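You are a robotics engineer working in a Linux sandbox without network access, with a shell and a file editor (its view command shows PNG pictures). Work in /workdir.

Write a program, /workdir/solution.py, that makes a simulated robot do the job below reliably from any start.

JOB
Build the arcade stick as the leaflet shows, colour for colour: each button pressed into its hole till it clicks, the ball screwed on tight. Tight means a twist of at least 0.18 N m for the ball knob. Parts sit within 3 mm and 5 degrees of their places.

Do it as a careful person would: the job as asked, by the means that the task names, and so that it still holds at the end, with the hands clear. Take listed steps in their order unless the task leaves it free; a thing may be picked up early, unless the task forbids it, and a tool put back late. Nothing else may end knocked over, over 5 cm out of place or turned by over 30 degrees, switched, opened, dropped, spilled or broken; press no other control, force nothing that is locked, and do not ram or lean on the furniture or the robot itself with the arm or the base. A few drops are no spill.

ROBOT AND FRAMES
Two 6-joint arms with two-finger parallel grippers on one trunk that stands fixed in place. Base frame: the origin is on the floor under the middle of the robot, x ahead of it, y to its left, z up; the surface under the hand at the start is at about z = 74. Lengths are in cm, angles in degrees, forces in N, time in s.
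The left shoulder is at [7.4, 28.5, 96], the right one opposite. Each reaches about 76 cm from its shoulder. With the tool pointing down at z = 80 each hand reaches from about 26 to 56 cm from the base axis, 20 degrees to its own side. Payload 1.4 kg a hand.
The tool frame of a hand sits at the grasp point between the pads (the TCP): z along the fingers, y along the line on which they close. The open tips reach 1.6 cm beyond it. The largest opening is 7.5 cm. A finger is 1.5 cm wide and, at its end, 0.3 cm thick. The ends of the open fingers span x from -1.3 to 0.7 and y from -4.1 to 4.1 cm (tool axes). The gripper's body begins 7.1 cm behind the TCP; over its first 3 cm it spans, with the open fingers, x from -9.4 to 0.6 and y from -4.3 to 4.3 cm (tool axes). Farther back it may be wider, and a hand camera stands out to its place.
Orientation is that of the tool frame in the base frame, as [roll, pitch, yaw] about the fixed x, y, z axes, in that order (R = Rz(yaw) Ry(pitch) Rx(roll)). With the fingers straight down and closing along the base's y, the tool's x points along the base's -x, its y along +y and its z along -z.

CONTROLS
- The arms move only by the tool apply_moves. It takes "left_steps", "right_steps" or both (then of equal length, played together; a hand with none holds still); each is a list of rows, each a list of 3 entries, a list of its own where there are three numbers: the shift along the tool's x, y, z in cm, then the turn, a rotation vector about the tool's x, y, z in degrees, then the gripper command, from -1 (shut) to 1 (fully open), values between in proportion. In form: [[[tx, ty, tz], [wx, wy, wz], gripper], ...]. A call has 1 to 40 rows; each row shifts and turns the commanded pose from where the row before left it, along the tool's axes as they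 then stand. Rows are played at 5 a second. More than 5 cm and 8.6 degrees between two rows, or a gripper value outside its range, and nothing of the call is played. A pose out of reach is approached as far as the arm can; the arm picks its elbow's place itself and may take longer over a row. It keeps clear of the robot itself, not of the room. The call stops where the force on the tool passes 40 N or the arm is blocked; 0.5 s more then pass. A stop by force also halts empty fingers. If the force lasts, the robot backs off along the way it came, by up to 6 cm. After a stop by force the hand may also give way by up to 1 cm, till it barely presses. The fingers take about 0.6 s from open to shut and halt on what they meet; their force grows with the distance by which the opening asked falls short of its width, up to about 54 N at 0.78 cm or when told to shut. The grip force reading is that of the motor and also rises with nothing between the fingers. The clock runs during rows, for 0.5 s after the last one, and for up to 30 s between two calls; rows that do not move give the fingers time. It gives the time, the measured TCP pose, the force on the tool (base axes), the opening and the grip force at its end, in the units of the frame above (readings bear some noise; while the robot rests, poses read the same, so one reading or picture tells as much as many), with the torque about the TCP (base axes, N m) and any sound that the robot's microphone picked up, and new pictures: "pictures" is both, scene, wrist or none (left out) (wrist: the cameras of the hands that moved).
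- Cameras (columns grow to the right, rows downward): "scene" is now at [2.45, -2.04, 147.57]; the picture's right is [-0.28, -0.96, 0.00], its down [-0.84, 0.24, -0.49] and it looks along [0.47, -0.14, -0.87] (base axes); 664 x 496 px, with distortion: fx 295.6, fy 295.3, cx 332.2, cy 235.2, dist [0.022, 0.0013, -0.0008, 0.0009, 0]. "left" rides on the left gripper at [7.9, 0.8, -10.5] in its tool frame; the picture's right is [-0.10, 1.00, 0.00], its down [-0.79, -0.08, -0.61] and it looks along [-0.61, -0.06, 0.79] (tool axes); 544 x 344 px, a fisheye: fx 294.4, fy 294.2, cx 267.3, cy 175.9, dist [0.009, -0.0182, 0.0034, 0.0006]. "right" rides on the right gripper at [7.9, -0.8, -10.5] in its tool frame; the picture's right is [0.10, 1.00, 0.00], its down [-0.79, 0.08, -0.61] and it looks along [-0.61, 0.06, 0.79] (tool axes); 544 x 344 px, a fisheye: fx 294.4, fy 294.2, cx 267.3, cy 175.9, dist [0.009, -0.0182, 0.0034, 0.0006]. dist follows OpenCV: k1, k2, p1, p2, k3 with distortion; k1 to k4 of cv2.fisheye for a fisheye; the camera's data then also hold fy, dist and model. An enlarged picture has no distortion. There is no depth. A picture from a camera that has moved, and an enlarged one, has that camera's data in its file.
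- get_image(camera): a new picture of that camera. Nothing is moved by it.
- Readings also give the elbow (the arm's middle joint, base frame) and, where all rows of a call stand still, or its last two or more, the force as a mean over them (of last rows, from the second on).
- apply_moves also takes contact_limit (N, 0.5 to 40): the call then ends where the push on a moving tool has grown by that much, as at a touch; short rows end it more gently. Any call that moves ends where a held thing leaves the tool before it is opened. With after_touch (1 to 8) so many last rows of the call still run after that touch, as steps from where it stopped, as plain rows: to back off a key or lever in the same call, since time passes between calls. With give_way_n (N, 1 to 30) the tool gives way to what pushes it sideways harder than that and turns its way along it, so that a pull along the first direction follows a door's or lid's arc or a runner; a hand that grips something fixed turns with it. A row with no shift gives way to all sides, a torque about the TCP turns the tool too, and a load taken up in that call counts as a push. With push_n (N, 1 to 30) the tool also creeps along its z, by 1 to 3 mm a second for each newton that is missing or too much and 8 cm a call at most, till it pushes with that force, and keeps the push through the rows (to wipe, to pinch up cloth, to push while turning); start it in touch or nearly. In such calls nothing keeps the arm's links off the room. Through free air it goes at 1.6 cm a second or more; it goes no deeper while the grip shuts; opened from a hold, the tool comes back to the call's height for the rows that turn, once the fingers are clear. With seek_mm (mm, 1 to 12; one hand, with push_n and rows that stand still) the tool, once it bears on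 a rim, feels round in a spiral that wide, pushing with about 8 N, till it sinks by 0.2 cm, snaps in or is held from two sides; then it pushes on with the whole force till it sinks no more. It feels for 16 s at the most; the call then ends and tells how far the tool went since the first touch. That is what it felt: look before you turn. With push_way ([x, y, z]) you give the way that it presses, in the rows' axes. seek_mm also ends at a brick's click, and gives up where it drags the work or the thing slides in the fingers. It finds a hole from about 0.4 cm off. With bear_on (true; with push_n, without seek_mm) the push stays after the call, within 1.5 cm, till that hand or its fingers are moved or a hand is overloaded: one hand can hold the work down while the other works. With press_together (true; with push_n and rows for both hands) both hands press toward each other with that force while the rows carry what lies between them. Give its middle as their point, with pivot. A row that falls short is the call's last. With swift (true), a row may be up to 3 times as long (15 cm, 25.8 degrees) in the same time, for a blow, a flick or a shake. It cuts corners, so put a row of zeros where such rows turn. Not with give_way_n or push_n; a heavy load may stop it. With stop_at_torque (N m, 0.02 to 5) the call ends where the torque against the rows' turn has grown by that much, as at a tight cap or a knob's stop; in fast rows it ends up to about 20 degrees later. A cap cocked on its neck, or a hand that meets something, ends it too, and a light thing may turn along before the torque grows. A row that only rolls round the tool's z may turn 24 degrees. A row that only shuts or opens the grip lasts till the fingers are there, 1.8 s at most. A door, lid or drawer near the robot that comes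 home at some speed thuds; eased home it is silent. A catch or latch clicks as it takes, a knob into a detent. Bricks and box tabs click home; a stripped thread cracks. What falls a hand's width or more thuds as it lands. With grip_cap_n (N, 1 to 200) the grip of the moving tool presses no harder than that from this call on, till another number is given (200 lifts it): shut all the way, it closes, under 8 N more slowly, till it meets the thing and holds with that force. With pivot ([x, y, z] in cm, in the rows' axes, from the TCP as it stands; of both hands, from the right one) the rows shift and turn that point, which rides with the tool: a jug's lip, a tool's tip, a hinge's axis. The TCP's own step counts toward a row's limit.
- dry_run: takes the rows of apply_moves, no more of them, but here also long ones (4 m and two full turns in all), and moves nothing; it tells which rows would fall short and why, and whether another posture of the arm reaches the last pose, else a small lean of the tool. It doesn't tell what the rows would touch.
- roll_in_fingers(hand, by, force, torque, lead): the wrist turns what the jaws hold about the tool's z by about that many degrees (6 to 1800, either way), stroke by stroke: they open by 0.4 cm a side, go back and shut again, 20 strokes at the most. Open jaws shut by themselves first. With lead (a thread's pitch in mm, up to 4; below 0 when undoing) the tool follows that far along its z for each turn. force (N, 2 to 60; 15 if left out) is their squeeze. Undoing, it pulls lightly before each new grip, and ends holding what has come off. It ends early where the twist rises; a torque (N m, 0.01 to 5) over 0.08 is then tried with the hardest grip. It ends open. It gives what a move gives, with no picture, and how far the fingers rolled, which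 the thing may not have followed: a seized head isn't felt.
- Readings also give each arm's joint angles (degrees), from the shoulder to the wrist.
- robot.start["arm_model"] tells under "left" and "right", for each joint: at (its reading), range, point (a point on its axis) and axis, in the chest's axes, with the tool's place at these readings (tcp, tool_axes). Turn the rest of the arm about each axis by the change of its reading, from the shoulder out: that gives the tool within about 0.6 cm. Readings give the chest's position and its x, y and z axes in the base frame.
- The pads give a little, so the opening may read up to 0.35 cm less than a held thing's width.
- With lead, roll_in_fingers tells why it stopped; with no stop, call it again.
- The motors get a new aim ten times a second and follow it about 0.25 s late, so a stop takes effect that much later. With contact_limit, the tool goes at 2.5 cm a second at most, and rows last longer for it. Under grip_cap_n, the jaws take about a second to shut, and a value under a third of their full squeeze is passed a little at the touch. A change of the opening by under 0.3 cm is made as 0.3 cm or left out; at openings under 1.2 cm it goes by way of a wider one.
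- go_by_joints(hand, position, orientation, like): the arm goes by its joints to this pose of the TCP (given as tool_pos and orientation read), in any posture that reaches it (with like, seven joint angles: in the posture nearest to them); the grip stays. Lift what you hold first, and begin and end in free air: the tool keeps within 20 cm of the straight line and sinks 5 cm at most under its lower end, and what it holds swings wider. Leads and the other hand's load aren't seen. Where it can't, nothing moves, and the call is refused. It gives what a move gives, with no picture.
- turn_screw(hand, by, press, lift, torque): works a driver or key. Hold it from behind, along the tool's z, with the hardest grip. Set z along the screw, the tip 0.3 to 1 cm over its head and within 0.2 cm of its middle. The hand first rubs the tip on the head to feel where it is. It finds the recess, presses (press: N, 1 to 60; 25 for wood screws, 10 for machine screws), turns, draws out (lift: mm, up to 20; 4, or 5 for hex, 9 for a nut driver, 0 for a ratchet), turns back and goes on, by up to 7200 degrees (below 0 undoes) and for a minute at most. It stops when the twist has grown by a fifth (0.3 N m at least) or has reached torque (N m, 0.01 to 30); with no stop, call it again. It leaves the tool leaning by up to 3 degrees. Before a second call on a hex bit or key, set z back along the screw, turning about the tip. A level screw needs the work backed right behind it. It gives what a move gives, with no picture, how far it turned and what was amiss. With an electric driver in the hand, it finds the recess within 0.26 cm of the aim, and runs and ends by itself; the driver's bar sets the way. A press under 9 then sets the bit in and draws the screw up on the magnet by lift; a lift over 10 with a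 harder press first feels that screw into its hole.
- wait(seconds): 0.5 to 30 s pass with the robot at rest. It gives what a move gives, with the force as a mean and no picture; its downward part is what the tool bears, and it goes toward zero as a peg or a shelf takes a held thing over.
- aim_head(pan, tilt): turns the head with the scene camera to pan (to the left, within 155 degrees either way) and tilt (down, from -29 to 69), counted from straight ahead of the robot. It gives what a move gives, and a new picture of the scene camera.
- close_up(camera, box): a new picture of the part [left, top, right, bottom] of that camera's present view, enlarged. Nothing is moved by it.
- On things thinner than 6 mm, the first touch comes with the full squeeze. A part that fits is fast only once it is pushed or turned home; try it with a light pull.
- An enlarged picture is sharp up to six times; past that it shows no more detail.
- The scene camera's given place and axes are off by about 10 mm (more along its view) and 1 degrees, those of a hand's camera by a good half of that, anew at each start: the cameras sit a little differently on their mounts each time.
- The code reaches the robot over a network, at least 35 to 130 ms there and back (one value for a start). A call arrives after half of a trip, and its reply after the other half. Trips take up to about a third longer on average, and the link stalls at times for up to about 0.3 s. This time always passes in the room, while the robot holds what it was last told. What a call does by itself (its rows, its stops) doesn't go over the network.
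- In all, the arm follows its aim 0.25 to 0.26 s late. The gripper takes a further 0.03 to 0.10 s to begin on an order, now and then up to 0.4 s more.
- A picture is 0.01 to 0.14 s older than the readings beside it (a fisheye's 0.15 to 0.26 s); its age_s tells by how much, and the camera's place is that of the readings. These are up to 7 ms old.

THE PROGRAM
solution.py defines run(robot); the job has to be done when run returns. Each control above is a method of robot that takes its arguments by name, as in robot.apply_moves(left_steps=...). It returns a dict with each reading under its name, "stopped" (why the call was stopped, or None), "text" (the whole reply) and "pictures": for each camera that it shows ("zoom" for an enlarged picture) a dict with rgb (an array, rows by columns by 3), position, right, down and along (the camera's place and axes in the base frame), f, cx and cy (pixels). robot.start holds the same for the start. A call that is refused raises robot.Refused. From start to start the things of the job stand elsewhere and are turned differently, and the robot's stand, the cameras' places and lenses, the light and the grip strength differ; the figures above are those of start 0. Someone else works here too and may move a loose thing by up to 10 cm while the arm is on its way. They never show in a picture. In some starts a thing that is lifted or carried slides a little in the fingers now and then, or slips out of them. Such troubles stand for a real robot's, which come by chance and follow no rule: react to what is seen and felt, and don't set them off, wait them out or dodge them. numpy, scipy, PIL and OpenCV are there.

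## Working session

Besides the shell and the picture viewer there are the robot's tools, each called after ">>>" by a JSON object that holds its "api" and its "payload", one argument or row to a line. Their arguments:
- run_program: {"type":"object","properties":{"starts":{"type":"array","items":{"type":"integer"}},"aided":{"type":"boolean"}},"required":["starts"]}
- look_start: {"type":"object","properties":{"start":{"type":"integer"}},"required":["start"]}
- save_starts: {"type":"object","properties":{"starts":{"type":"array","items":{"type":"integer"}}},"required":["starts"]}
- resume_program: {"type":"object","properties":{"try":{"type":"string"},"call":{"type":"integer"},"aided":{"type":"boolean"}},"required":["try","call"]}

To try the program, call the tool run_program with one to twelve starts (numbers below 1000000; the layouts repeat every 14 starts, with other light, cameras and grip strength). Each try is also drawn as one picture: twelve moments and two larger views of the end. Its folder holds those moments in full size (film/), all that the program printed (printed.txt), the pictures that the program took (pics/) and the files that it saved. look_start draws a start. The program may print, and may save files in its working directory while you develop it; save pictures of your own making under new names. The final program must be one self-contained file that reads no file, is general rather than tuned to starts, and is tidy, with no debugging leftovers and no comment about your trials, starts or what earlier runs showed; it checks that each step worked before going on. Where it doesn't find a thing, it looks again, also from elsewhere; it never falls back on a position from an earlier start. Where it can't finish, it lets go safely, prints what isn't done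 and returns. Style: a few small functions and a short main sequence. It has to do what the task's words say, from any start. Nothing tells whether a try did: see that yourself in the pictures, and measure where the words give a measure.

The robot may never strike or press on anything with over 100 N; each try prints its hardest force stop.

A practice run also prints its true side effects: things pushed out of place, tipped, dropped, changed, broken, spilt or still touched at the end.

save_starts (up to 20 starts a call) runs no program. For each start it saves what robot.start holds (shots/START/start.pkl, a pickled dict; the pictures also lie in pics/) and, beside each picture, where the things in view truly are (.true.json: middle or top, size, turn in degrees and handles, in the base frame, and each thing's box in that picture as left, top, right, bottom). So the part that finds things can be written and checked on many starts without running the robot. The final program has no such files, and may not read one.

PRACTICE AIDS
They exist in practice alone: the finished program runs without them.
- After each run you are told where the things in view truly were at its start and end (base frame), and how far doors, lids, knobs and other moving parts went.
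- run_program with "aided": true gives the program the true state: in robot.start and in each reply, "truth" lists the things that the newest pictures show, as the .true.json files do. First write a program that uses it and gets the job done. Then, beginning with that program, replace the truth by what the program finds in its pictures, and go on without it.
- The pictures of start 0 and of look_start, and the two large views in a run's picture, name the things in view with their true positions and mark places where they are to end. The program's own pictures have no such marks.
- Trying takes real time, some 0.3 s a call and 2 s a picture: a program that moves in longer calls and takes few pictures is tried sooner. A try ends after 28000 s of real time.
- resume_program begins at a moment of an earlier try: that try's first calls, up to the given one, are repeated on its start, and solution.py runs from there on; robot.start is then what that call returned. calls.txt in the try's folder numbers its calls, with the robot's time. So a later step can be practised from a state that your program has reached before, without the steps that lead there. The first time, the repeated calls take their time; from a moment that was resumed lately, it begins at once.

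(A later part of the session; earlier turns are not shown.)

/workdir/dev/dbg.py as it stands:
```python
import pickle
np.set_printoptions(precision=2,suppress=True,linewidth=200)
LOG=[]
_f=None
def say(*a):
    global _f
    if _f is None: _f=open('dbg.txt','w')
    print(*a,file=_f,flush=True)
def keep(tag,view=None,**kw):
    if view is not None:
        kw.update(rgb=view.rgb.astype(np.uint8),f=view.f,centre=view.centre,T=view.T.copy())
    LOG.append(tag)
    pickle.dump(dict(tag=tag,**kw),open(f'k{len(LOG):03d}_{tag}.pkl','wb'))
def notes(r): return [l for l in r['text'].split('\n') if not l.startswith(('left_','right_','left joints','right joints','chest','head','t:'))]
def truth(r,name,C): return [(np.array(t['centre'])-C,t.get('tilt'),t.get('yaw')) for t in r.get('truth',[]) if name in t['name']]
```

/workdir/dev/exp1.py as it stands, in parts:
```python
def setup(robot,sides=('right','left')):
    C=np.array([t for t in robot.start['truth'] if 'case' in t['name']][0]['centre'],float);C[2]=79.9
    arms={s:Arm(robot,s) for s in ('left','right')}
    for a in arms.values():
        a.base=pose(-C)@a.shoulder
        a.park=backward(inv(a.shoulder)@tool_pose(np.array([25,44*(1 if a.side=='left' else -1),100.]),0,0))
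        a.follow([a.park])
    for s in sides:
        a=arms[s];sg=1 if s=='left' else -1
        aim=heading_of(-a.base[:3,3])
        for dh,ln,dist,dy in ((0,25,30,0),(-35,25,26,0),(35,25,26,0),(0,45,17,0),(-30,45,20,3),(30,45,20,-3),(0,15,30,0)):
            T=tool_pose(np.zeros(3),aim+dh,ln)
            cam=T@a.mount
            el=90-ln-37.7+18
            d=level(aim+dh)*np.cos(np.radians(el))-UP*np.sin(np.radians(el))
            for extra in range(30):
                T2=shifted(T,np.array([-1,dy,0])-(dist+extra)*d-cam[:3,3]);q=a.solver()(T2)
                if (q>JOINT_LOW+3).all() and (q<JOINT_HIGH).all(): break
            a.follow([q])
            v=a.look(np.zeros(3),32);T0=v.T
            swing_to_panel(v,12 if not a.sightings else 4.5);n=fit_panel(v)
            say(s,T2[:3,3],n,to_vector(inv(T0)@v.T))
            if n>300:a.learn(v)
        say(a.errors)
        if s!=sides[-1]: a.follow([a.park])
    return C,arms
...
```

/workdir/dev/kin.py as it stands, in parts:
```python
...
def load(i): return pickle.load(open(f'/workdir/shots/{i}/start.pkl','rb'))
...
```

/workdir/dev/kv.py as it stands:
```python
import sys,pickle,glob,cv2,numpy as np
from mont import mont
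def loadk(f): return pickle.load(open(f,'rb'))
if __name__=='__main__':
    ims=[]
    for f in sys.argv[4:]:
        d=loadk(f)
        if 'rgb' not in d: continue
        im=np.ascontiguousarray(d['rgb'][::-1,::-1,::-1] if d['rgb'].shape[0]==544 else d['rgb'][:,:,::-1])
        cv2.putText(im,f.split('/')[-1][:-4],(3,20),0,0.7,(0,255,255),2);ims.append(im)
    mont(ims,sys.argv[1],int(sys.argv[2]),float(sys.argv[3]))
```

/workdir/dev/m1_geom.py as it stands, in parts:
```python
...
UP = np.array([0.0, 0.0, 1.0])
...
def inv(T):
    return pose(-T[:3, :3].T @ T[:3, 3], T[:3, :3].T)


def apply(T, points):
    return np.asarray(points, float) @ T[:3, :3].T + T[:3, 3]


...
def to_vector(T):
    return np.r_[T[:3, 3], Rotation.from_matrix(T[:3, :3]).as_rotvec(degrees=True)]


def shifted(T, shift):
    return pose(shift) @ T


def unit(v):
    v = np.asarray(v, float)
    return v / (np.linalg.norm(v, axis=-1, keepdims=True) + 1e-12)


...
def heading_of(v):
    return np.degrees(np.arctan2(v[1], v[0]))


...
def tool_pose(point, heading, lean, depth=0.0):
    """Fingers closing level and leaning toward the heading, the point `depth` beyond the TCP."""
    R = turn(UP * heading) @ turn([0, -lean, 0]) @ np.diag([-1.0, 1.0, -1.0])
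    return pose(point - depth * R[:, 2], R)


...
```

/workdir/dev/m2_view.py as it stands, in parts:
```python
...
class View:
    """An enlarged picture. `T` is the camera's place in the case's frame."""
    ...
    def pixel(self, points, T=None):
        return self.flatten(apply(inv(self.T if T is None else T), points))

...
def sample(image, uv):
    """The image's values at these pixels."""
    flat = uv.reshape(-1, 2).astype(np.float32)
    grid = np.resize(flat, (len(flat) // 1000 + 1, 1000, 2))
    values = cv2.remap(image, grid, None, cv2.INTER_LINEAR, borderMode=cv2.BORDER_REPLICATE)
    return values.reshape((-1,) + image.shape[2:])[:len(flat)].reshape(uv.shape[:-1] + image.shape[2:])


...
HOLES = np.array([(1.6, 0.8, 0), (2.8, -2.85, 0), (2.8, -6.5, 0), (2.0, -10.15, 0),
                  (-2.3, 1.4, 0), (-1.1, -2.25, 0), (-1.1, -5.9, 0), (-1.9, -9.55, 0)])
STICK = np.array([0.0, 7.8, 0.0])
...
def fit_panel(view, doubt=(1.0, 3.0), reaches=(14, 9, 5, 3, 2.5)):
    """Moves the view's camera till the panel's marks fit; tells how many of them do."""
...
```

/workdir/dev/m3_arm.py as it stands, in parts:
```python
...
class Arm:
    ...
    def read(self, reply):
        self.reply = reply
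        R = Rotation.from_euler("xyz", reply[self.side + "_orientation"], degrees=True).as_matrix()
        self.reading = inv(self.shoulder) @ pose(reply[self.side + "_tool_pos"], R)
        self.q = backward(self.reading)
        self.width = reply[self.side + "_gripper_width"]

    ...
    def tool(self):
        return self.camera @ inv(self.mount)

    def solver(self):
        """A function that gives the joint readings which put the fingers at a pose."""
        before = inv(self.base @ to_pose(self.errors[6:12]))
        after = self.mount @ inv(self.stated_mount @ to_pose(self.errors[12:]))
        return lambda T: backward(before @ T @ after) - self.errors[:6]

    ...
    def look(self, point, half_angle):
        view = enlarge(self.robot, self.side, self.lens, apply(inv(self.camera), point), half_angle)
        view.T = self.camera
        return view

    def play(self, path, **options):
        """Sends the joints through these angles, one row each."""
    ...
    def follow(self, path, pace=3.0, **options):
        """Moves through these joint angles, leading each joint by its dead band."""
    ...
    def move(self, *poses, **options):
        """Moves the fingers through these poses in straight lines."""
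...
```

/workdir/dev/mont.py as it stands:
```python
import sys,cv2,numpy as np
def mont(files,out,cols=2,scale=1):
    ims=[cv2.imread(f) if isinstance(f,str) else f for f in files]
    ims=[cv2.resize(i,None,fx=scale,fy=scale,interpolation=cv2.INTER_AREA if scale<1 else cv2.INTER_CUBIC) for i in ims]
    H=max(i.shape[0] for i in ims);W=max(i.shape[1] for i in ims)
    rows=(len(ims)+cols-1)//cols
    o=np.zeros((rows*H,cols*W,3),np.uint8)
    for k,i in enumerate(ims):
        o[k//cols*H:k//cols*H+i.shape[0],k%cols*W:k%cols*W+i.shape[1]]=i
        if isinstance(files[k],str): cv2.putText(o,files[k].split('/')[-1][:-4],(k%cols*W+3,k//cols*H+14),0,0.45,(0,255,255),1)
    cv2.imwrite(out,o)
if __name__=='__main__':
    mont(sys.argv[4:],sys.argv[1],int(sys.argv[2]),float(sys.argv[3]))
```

View /tmp/a.png

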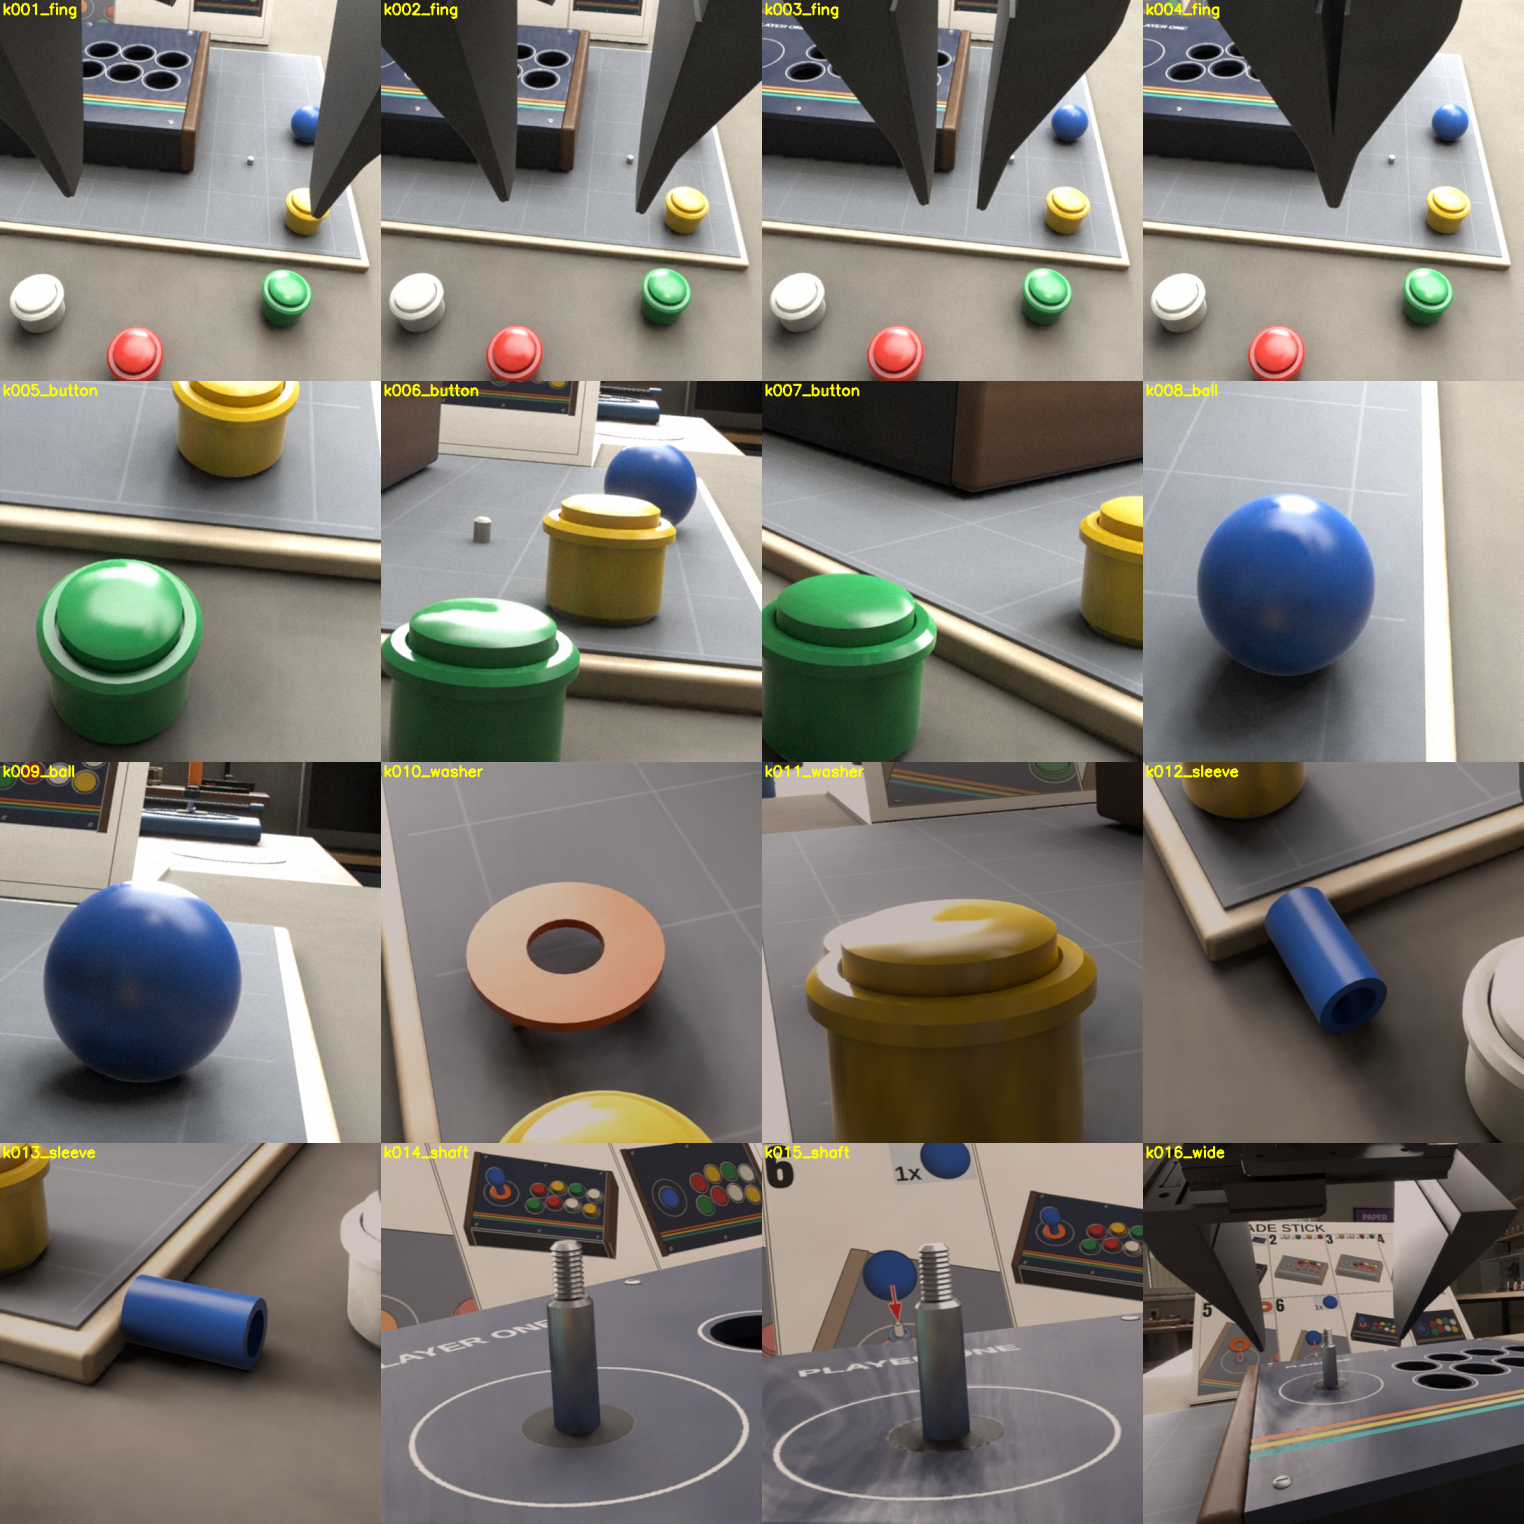

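```bash
cd /workdir/dev; python3 - <<'EOF'
s=open('exp1.py').read()
s=s.replace("            a.follow([q])\n","            a.follow([q]);a.play([a.sent]*2)\n")
open('exp1.py','w').write(s)
EOF
cat m1_geom.py m2_view.py m3_arm.py dbg.py exp1.py > ../solution.py; cat >> ../solution.py <<'EOF'
def run(robot):
    global DEAD_BAND
    C,arms=setup(robot,('right',))
    a=arms['right'];rng=np.random.default_rng(1)
    full=DEAD_BAND.copy();data=[]
    for name,db,gain,rest in (('plain',0,1,0),('plain-rest',0,1,2),('half',.5,1,0),('half-rest',.5,1,2),('half.7',.5,.7,0),('full-rest',1,1,2)):
        DEAD_BAND=full*db;a.sag*=0
        E=[]
        for trial in range(5):
            P=HOLES[trial]+UP*4.5;T=tool_pose(P,heading_of(P-a.base[:3,3]),40)
            a.move(shifted(T,rng.uniform(-1,1,3)*[2,2,0]+UP*3))
            e=[]
            for i in range(5):
                goal=a.solver()(T)
                goal=a.q+(goal-a.q)*(gain if i else 1)
                q0=a.q;s0=a.sent
                a.follow([goal]*(1+rest))
                data.append((name,q0,s0,goal,a.sent,a.q,a.reply['right_joint angles'],a.reply['chest position'],a.reply['right_tool_pos']))
                e.append(a.tool[:3,3]-P)
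            E.append(e)
            if trial<2:
                v=a.look(P-UP*3,30);T0=v.T;n=fit_panel(v);say('   seen',n,to_vector(inv(T0)@v.T),apply(v.T@inv(T0),P)-P)
        E=np.array(E)
        say(name,'xy',np.sqrt((E[...,:2]**2).sum(-1).mean(0)),'z',np.sqrt((E[...,2]**2).mean(0)))
        say(E[0].ravel())
    keep('data',data=data)
EOF
```

```text
(no output)
```

>>> {"api": "run_program", "payload": {
  "starts": [4],
  "aided": true
}}

```text
start 4: the program ran to its end; ended at 232 s after 215 calls; force stops 0; side effects: none; picture: runs/007_start4/film.png
truly, at the start (base frame, cm): arcade stick case middle [58.0, -7.0, 79.2], turned -90.0 degrees; shaft sleeve middle [39.9, 18.6, 74.7], turned 90.0 degrees; dust washer middle [51.2, 17.0, 75.8], turned -90.0 degrees; arcade button middle [32.2, -18.6, 75.4], turned 30.0 degrees; arcade button middle [45.4, 18.0, 76.3], turned -14.0 degrees; arcade button middle [32.4, -5.4, 75.4], turned -102.0 degrees; arcade button middle [35.1, -11.7, 75.4], turned 171.0 degrees; arcade button middle [37.5, -27.8, 75.4], turned -28.0 degrees; arcade button middle [36.5, 4.0, 75.4], turned 122.0 degrees; arcade button middle [35.9, 16.1, 75.4], turned 140.0 degrees; arcade button middle [44.8, -29.7, 76.3], turned 55.0 degrees; ball knob middle [56.0, -31.0, 76.6], turned -121.0 degrees; arcade stick work board middle [57.2, -7.0, 74.8], turned -90.0 degrees; teal t-shirt middle [60.2, 37.0, 75.1], its own corners (two of the hem, then the upper outer ends) [[44.5, 32.4, 74.9], [44.5, 41.6, 75.0], [54.7, 47.0, 75.0], [54.7, 26.9, 75.0]], the middle of its top edge [41.9, 37.0, 74.2], 28% lying open
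truly, at the end (base frame, cm): arcade stick case middle [58.0, -7.0, 79.2], turned -90.0 degrees; shaft sleeve middle [39.9, 18.6, 74.7], turned 90.0 degrees; dust washer middle [51.2, 17.0, 75.8], turned -90.0 degrees; arcade button middle [32.2, -18.6, 75.4], turned 30.0 degrees; arcade button middle [45.4, 18.0, 76.3], turned -14.0 degrees; arcade button middle [32.4, -5.4, 75.4], turned -102.0 degrees; arcade button middle [35.1, -11.7, 75.4], turned 171.0 degrees; arcade button middle [37.5, -27.8, 75.4], turned -28.0 degrees; arcade button middle [36.5, 4.0, 75.4], turned 122.0 degrees; arcade button middle [35.9, 16.1, 75.4], turned 140.0 degrees; arcade button middle [44.8, -29.7, 76.3], turned 55.0 degrees; ball knob middle [56.0, -31.0, 76.6], turned -121.0 degrees; arcade stick work board middle [57.2, -7.0, 74.8], turned -90.0 degrees; arcade stick leaflet middle [85.5, -7.0, 87.3], turned -90.0 degrees; teal t-shirt middle [60.2, 37.0, 75.1], its own corners (two of the hem, then the upper outer ends) [[44.5, 32.4, 74.9], [44.5, 41.6, 75.0], [54.7, 47.0, 75.0], [54.7, 26.9, 75.0]], the middle of its top edge [41.9, 37.0, 74.2], 28% lying open
```

```bash
cd /workdir/runs/007_start4; cat dbg.txt
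```

```text
right [-10.04  -3.13  15.17] 549 [ 1.03 -0.54 -0.05 -6.69  0.64 -3.02]
right [-7.43  2.08 12.33] 567 [-0.38 -0.28 -0.04 -0.4  -0.02  0.32]
right [-5.15 -5.33 12.33] 539 [ 0.25 -0.29 -0.24 -0.23  0.07  0.14]
right [-3.51 -0.24  5.44] 511 [-0.22 -0.   -0.17  0.26 -0.03 -0.2 ]
right [-5.99  4.34  6.72] 532 [-0.01 -0.05  0.09  0.17  0.09 -0.26]
right [-4.65 -6.65  6.72] 565 [ 0.01  0.04  0.08 -0.01  0.    0.29]
right [-22.59  -8.68  40.44] 557 [-0.14  0.05  0.12 -0.19 -0.14 -0.04]
[-0.21  0.74 -0.83 -6.44 -0.69 -2.71 -3.65  0.31  0.39 -0.36 -0.27 -0.1  -0.04 -0.17  0.51 -0.22  0.4   0.27]
   seen 338 [ 0.13 -0.01 -0.09  0.14  0.11 -0.06] [-0.15  0.09 -0.03]
   seen 359 [ 0.06 -0.   -0.05  0.28 -0.03  0.08] [-0.08  0.02 -0.06]
plain xy [0.34 0.24 0.22 0.2  0.04] z [0.91 0.5  0.45 0.38 0.13]
[ 0.17  0.27  0.55  0.23  0.18  0.37  0.12  0.06  0.28  0.07 -0.08  0.16  0.03 -0.06  0.06]
   seen 337 [-0.   -0.04 -0.13  0.21 -0.12 -0.07] [-0.11 -0.1  -0.05]
   seen 362 [ 0.06 -0.03 -0.13  0.2  -0.01  0.09] [-0.15 -0.01 -0.04]
plain-rest xy [0.3  0.32 0.14 0.15 0.1 ] z [1.16 0.48 0.29 0.35 0.37]
[ 0.3  -0.36  0.75  0.1  -0.08  0.04 -0.02 -0.03 -0.38 -0.06 -0.04 -0.41 -0.09  0.01 -0.45]
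   seen 337 [-0.07 -0.04 -0.09  0.29 -0.11 -0.09] [-0.05 -0.14 -0.08]
   seen 361 [ 0.23  0.05 -0.05  0.18  0.21 -0.05] [-0.16  0.24  0.  ]
half xy [0.34 0.14 0.13 0.12 0.09] z [0.66 0.18 0.22 0.14 0.15]
[-0.26 -0.28 -0.18 -0.07  0.02 -0.33  0.02  0.07 -0.3   0.12 -0.12 -0.25 -0.08 -0.01 -0.27]
   seen 344 [ 0.08 -0.01 -0.12  0.29  0.13 -0.03] [-0.17  0.03 -0.05]
   seen 361 [ 0.11  0.01 -0.09  0.26  0.07  0.08] [-0.14  0.07 -0.04]
half-rest xy [0.3  0.18 0.16 0.08 0.07] z [0.61 0.25 0.23 0.15 0.2 ]
[ 0.02 -0.21 -0.24 -0.05 -0.01 -0.47 -0.03 -0.13 -0.33  0.01  0.07 -0.23 -0.03 -0.08 -0.09]
   seen 333 [-0.07 -0.04 -0.11  0.18  0.   -0.01] [-0.08 -0.12 -0.05]
   seen 360 [ 0.19 -0.02 -0.12  0.41  0.12  0.03] [-0.22  0.13 -0.1 ]
half.7 xy [0.26 0.1  0.09 0.06 0.11] z [0.21 0.21 0.15 0.12 0.18]
[-0.05 -0.49 -0.1   0.07 -0.09 -0.06  0.02 -0.07 -0.03  0.02  0.02 -0.02  0.02  0.   -0.02]
   seen 328 [-0.07 -0.02 -0.1   0.26  0.    0.04] [-0.07 -0.11 -0.06]
   seen 359 [ 0.15 -0.01 -0.05  0.22  0.03  0.04] [-0.12  0.12 -0.06]
full-rest xy [0.23 0.29 0.13 0.27 0.27] z [0.26 0.43 0.26 0.31 0.28]
[ 0.08 -0.25 -0.05 -0.04 -0.01 -0.02  0.06  0.06  0.05  0.14 -0.02  0.09  0.04  0.03  0.15]
```

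```bash
cd /workdir/dev; cat > t2.py <<'EOF'
import pickle,numpy as np,cv2
np.set_printoptions(precision=2,suppress=True,linewidth=200)
D=pickle.load(open('../runs/007_start4/k001_data.pkl','rb'))['data']
img=np.full((800,1260,3),255,np.uint8)
J=np.array([np.array(d[6])[[0,1,3,4,5,6]]*[1,1,1,1,-1,1]+[0,0,0,0,90,0] for d in D]);Q=np.array([d[5] for d in D])
print('ik-joint',(Q-J).mean(0),(Q-J).std(0))
print(np.array([d[7] for d in D]).std(0))
for j in range(6):
    ox,oy=(j%3)*420+210,(j//3)*400+200;s=120 if j in(1,2,3) else 250
    cv2.line(img,(ox-200,oy),(ox+200,oy),(200,200,200));cv2.line(img,(ox,oy-190),(ox,oy+190),(200,200,200));cv2.line(img,(ox-190,oy+190),(ox+190,oy-190),(200,200,200))
    for k,d in enumerate(D):
        if k%5==0:continue
        x=d[4][j]-d[1][j];y=d[5][j]-d[1][j]
        if abs(x*s)<205 and abs(y*s)<195: cv2.circle(img,(int(ox+x*s),int(oy-y*s)),2,(255,0,0) if 'rest' in d[0] else (0,0,255),-1)
cv2.imwrite('/tmp/a.png',img)
EOF
python3 t2.py
```

```text
ik-joint [ 0.   -0.    0.   -0.   -0.01  0.  ] [0.03 0.06 0.09 0.08 0.05 0.04]
[0. 0. 0.]
```

View /tmp/a.png

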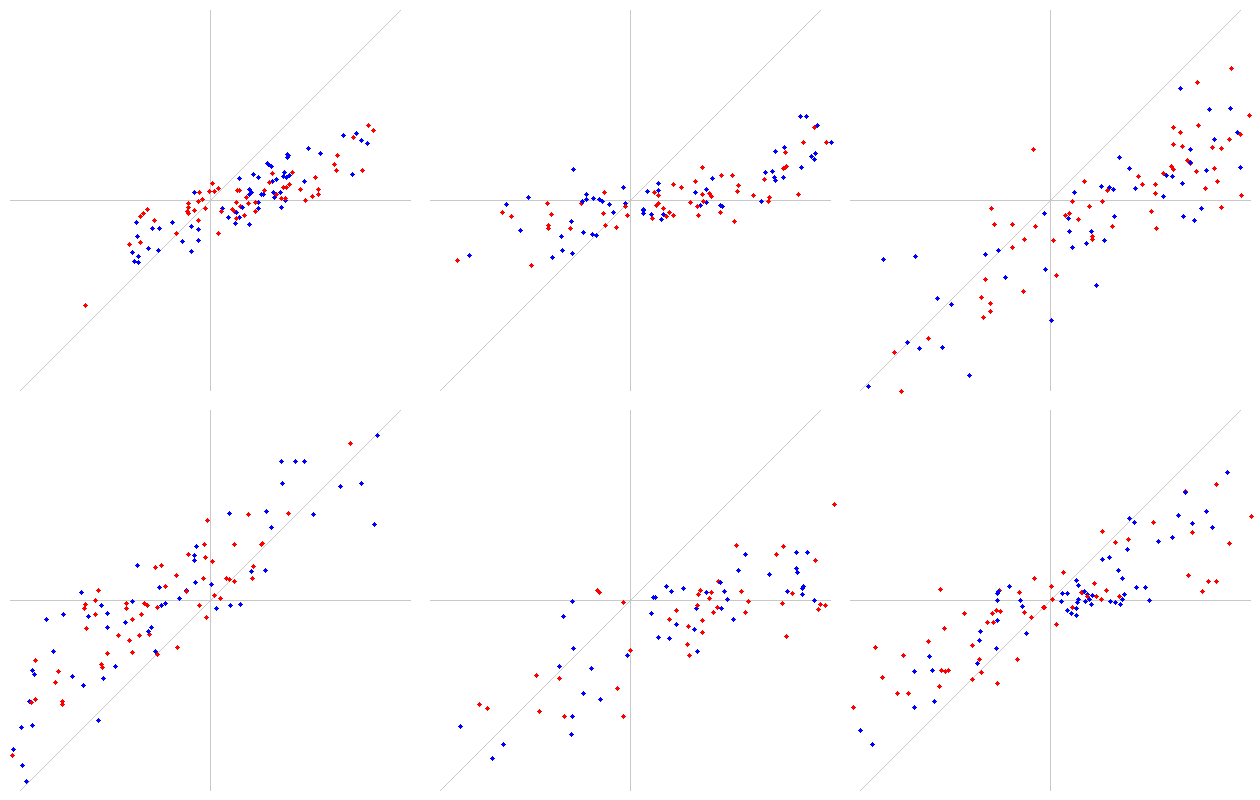

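```bash
cd /workdir/dev; cat m1_geom.py m2_view.py m3_arm.py > core.py; cat > prof.py <<'EOF'
from core import *
from kv import loadk
from mont import mont
def mkview(d):
    v=View.__new__(View);v.rgb=d['rgb'].astype(np.float32);v.f=d['f'];v.centre=d['centre'];v.T=d['T'].copy();v.size=np.array(v.rgb.shape[1::-1]);return v
def profile(v,P,z0,z1,half,res=0.008):
    side=unit(np.cross(UP,P-v.T[:3,3]))
    s,z=np.meshgrid(np.arange(half,-half,-res),np.arange(z1,z0,-res))
    X=P*[1,1,0]+s[...,None]*side+z[...,None]*UP
    im=np.ascontiguousarray(sample(v.rgb,v.pixel(X))[:,:,::-1].astype(np.uint8))
    for k in np.arange(np.ceil(z0*2)/2,z1,.5):
        y=int((z1-k)/res);cv2.line(im,(0,y),(im.shape[1],y),(255,0,255),1);cv2.putText(im,f'{k:.1f}',(0,y),0,.5,(0,0,255),1)
    for k in np.arange(-2,2.1,.5):
        x=int((half-k)/res);cv2.line(im,(x,0),(x,im.shape[0]),(255,0,255),1)
    return im
if __name__=='__main__':
    R='../runs/006_start4/'
    w=mkview(loadk(R+'k016_wide.pkl'));v=mkview(loadk(R+'k015_shaft.pkl'));v.T=w.T
    ims=[profile(v,STICK,-.5,4.2,2)]
    v=mkview(loadk(R+'k006_button.pkl'));ims.append(profile(v,np.array([44.8-58,-29.7+7,-3]),-5.8,-1.1,2.2))
    v=mkview(loadk(R+'k009_ball.pkl'));ims.append(profile(v,np.array([56-58,-31+7,-3]),-5.8,-1.1,2.2))
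    v=mkview(loadk(R+'k010_washer.pkl'));ims.append(profile(v,np.array([51.2-58,24,-4]),-5.8,-1.1,2.2))
    mont(ims,'/tmp/a.png',2,1)
EOF
python3 prof.py
```

```text
(no output)
```

View /tmp/a.png

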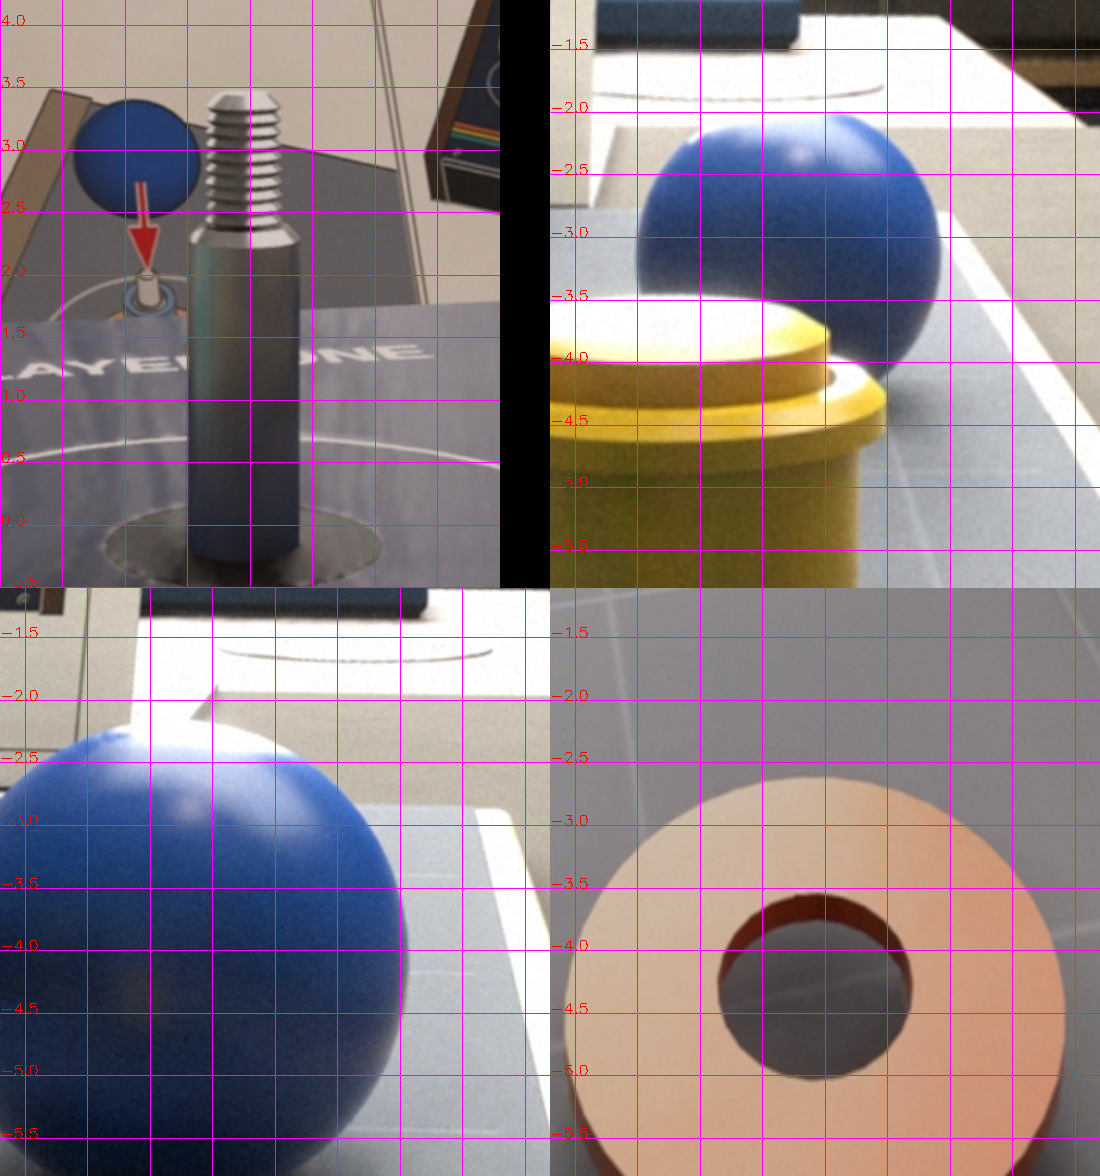

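```bash
cd /workdir; ls; ls dev runs; wc -l dev/*.py; cat dev/m1_geom.py dev/m2_view.py
```

```text
dev
pics
runs
shots
solution.py
start0
dev:
ba.py
cal.pkl
core.py
dbg.py
exp1.py
fitcal.py
fitcal2.py
fric.py
ik.py
kin.py
kv.py
lib0.py
lib1.py
m1_geom.py
m2_view.py
m3_arm.py
mont.py
prof.py
t1.py
t2.py
trk.py
vis0.py

runs:
002_start4
003_start4
004_start4
005_start11
005_start4
005_start5
006_start4
007_start4
   52 dev/ba.py
  384 dev/core.py
   15 dev/dbg.py
   31 dev/exp1.py
   61 dev/fitcal.py
   20 dev/fitcal2.py
   16 dev/fric.py
   40 dev/ik.py
   19 dev/kin.py
   11 dev/kv.py
   50 dev/lib0.py
   28 dev/lib1.py
   81 dev/m1_geom.py
  162 dev/m2_view.py
  141 dev/m3_arm.py
   13 dev/mont.py
   23 dev/prof.py
   10 dev/t1.py
   15 dev/t2.py
  138 dev/trk.py
   20 dev/vis0.py
 1330 total
"""Builds the arcade stick that the leaflet shows.

All places are in the case's frame: the origin is the middle of its top panel,
x points to its back, y to its left, z up. Lengths are in cm, angles in degrees.
"""
import itertools

import cv2
import numpy as np
from scipy.optimize import least_squares
from scipy.spatial.transform import Rotation

UP = np.array([0.0, 0.0, 1.0])


class Trouble(Exception):
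    """A step did not work out."""


# ---------------------------------------------------------------- geometry

def pose(p=(0, 0, 0), R=np.eye(3)):
    T = np.eye(4)
    T[:3, :3], T[:3, 3] = R, p
    return T


def inv(T):
    return pose(-T[:3, :3].T @ T[:3, 3], T[:3, :3].T)


def apply(T, points):
    return np.asarray(points, float) @ T[:3, :3].T + T[:3, 3]


def turn(vector):
    return Rotation.from_rotvec(vector, degrees=True).as_matrix()


def to_pose(x):
    """The pose for a shift and a rotation vector."""
    return pose(x[:3], turn(x[3:]))


def to_vector(T):
    return np.r_[T[:3, 3], Rotation.from_matrix(T[:3, :3]).as_rotvec(degrees=True)]


def shifted(T, shift):
    return pose(shift) @ T


def unit(v):
    v = np.asarray(v, float)
    return v / (np.linalg.norm(v, axis=-1, keepdims=True) + 1e-12)


def level(heading):
    """The level unit vector with this heading."""
    return np.array([np.cos(np.radians(heading)), np.sin(np.radians(heading)), 0.0])


def heading_of(v):
    return np.degrees(np.arctan2(v[1], v[0]))


def angle(a, b):
    return np.degrees(np.arccos(np.clip(unit(a) @ unit(b), -1, 1)))


def tool_pose(point, heading, lean, depth=0.0):
    """Fingers closing level and leaning toward the heading, the point `depth` beyond the TCP."""
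    R = turn(UP * heading) @ turn([0, -lean, 0]) @ np.diag([-1.0, 1.0, -1.0])
    return pose(point - depth * R[:, 2], R)


def soft(r):
    """Residuals reshaped so that far-off ones count for little."""
    return np.sign(r) * np.sqrt(np.log1p(r * r))


# ---------------------------------------------------------------- pictures

def camera_pose(picture):
    axes = np.array([picture[k] for k in ("right", "down", "along")]).T
    return pose(picture["position"], Rotation.from_matrix(axes).as_matrix())


class View:
    """An enlarged picture. `T` is the camera's place in the case's frame."""

    def __init__(self, picture):
        self.rgb = picture["rgb"].astype(np.float32)
        self.f, self.centre = picture["f"], np.array([picture["cx"], picture["cy"]])
        self.size = np.array(self.rgb.shape[1::-1])
        self.T = camera_pose(picture)

    def flatten(self, local):
        return local[..., :2] / np.maximum(local[..., 2:], 0.5) * self.f + self.centre

    def pixel(self, points, T=None):
        return self.flatten(apply(inv(self.T if T is None else T), points))

    def rays(self, uv):
        uv = np.asarray(uv, float)
        return np.concatenate([(uv - self.centre) / self.f, np.ones(uv.shape[:-1] + (1,))], -1)

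    def on_plane(self, uv, z):
        d = self.rays(uv) @ self.T[:3, :3].T
        return self.T[:3, 3] + d * (z - self.T[2, 3]) / np.minimum(d[..., 2:], -1e-6)

    def inside(self, uv, margin=2):
        return ((uv > margin) & (uv < self.size - 1 - margin)).all(-1)


def sample(image, uv):
    """The image's values at these pixels."""
    flat = uv.reshape(-1, 2).astype(np.float32)
    grid = np.resize(flat, (len(flat) // 1000 + 1, 1000, 2))
    values = cv2.remap(image, grid, None, cv2.INTER_LINEAR, borderMode=cv2.BORDER_REPLICATE)
    return values.reshape((-1,) + image.shape[2:])[:len(flat)].reshape(uv.shape[:-1] + image.shape[2:])


def blur(image, sigma):
    return cv2.GaussianBlur(image, (0, 0), sigma)


def enlarge(robot, camera, lens, local, half_angle):
    """A close-up about a point given in the camera's axes."""
    height, width = lens["rgb"].shape[:2]
    spread = np.arctan2(np.hypot(*local[:2]), local[2])
    radius = spread if lens["model"] == "fisheye" else np.tan(spread)
    middle = unit(local[:2]) * radius * lens["f"] + [lens["cx"], lens["cy"]]
    half = np.radians(half_angle) * lens["f"] * np.array([1, 1 if lens["model"] == "fisheye" else 0.75])
    half = np.minimum(half, [width / 2, height / 2])
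    middle = np.clip(middle, half, [width, height] - half)
    box = [int(v) for v in np.r_[middle - half, middle + half]]
    return View(robot.close_up(camera=camera, box=box)["pictures"]["zoom"])


# ---------------------------------------------------------------- the case

HOLES = np.array([(1.6, 0.8, 0), (2.8, -2.85, 0), (2.8, -6.5, 0), (2.0, -10.15, 0),
                  (-2.3, 1.4, 0), (-1.1, -2.25, 0), (-1.1, -5.9, 0), (-1.9, -9.55, 0)])
STICK = np.array([0.0, 7.8, 0.0])
CASE_HALF = np.array([9.0, 13.5])
STRIPES = ((-5.42, (255, 150, 90)), (-5.96, (255, 235, 90)), (-6.5, (100, 215, 205)))
HOLE_RING, STICK_RING = 1.75, 3.17
TABLE_Z, BOARD_Z = -5.9, -5.0


def panel_colours(points):
    """What the bare top panel looks like at these points, and which of them lie on it."""
    x, y = points[..., 0], points[..., 1]
    colours = np.empty(x.shape + (3,), np.float32)
    colours[:] = (85, 90, 120)
    for middle, colour in STRIPES:
        colours[abs(x - middle) < 0.18] = colour
    colours[abs(y) > 12.3] = (130, 95, 75)
    hole = np.min([np.hypot(x - a, y - b) for a, b, _ in HOLES], 0)
    stick = np.hypot(x - STICK[0], y - STICK[1])
    colours[hole < 1.5], colours[stick < 1.1] = 10, 60
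    colours[(abs(hole - HOLE_RING) < 0.06) | (abs(stick - STICK_RING) < 0.06)] = 235
    return colours, (abs(x) < CASE_HALF[0]) & (abs(y) < CASE_HALF[1])


def panel_marks():
    """Points on the white rings (kind 0) and the yellow stripe (kind 1), with their normals."""
    marks = []
    for middle, radius, count in [(h, HOLE_RING, 48) for h in HOLES] + [(STICK, STICK_RING, 80)]:
        for a in np.arange(count) * 360 / count:
            marks.append((middle + radius * level(a), level(a), 0))
    marks += [((STRIPES[1][0], y, 0), level(0), 1) for y in np.arange(-12, 12, 0.2)]
    return tuple(np.array(column) for column in zip(*marks))


MARKS = panel_marks()


def swing_to_panel(view, span):
    """Turns the view's camera, by up to `span`, to where the panel's colours match best."""
    grid = np.stack(np.meshgrid(np.arange(0, view.size[0], 2.0), np.arange(0, view.size[1], 2.0)), -1)
    colours, mask = panel_colours(view.on_plane(grid, 0))
    sigma = view.f * np.radians(0.6)
    cover = blur(mask.astype(np.float32), sigma / 2)
    colours = blur(colours * mask[..., None], sigma / 2) / np.maximum(cover, 1e-3)[..., None]
    chosen = np.random.default_rng(0).permutation(np.flatnonzero(cover > 0.8))[:1000]
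    if len(chosen) < 50:
        return
    rays, colours = view.rays(grid).reshape(-1, 3)[chosen], colours.reshape(-1, 3)[chosen]
    steps = np.arange(-span, span + 0.1, 0.75)
    turns = turn(list(itertools.product(steps, steps, (-5, -2.5, 0, 2.5, 5) if span > 6 else (0,))))
    uv = view.flatten(rays @ turns.transpose(0, 2, 1))
    seen = view.inside(uv).astype(np.float32)[..., None]
    count = seen.sum(1, keepdims=True) + 1
    a, b = ((c - (c * seen).sum(1, keepdims=True) / count) * seen
            for c in (sample(blur(view.rgb, sigma), uv), colours))
    match = (a * b).sum((1, 2)) / np.sqrt((a * a).sum((1, 2)) * (b * b).sum((1, 2)) + 1)
    view.T = view.T @ pose(R=turns[np.argmax(match * np.sqrt(count.ravel()))].T)


def find_marks(view, maps, T, reach):
    """Looks across each mark, `reach` pixels either way, for its bright line."""
    points, normals, kinds = MARKS
    each = np.arange(len(points))
    uv = view.pixel(points, T)
    across = unit((view.pixel(points + 0.02 * np.cross(normals, UP), T) - uv)[:, ::-1] * [1, -1])
    scale = abs(((view.pixel(points + 0.02 * normals, T) - uv) * across).sum(1)) / 0.02
    side = (np.maximum(scale * np.where(kinds, 0.27, 0.13), 2.0)[:, None] * across)[:, None]
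    steps = np.linspace(-1, 1, 29)
    line = uv[:, None] + reach * steps[:, None] * across[:, None]
    middle, left, right = (sample(maps, line + s)[each, :, kinds] for s in (0, -side, side))
    ridge = middle - np.maximum(left, right)
    best = (ridge * (1 - 0.4 * steps ** 2)).argmax(1)
    found = line[each, best]
    profile = sample(maps, found[:, None] + 1.15 * steps[:, None] * side)[each, :, kinds]
    floor = 0.65 * profile[:, [0, -1]].max(1) + 0.35 * profile.max(1)
    weight = np.maximum(profile - floor[:, None], 0) + 1e-6
    found = found + 1.15 * (weight @ steps / weight.sum(1))[:, None] * side[:, 0]
    good = (ridge[each, best] > 12) & (best % 28 > 0) & view.inside(uv, 4) & (apply(inv(T), points)[:, 2] > 1.5)
    return points[good], found[good], across[good]


def fit_panel(view, doubt=(1.0, 3.0), reaches=(14, 9, 5, 3, 2.5)):
    """Moves the view's camera till the panel's marks fit; tells how many of them do."""
    red, green, blue = np.moveaxis(view.rgb, 2, 0)
    maps = blur(np.dstack([view.rgb.min(2), np.minimum(red, green) - blue]), 0.8)
    x = np.zeros(6)
    for reach in reaches:
        points, found, across = find_marks(view, maps, view.T @ to_pose(x), reach)
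        if len(points) < 20:
            return 0

        def misses(x):
            return ((view.pixel(points, view.T @ to_pose(x)) - found) * across).sum(1)

        x = least_squares(lambda x: np.r_[soft(misses(x) / (0.08 * reach + 0.1)), x / np.repeat(doubt, 3)],
                          x, max_nfev=12).x
    fitting = int((abs(misses(x)) < 0.7).sum())
    view.T = view.T @ to_pose(x)
    return fitting
```

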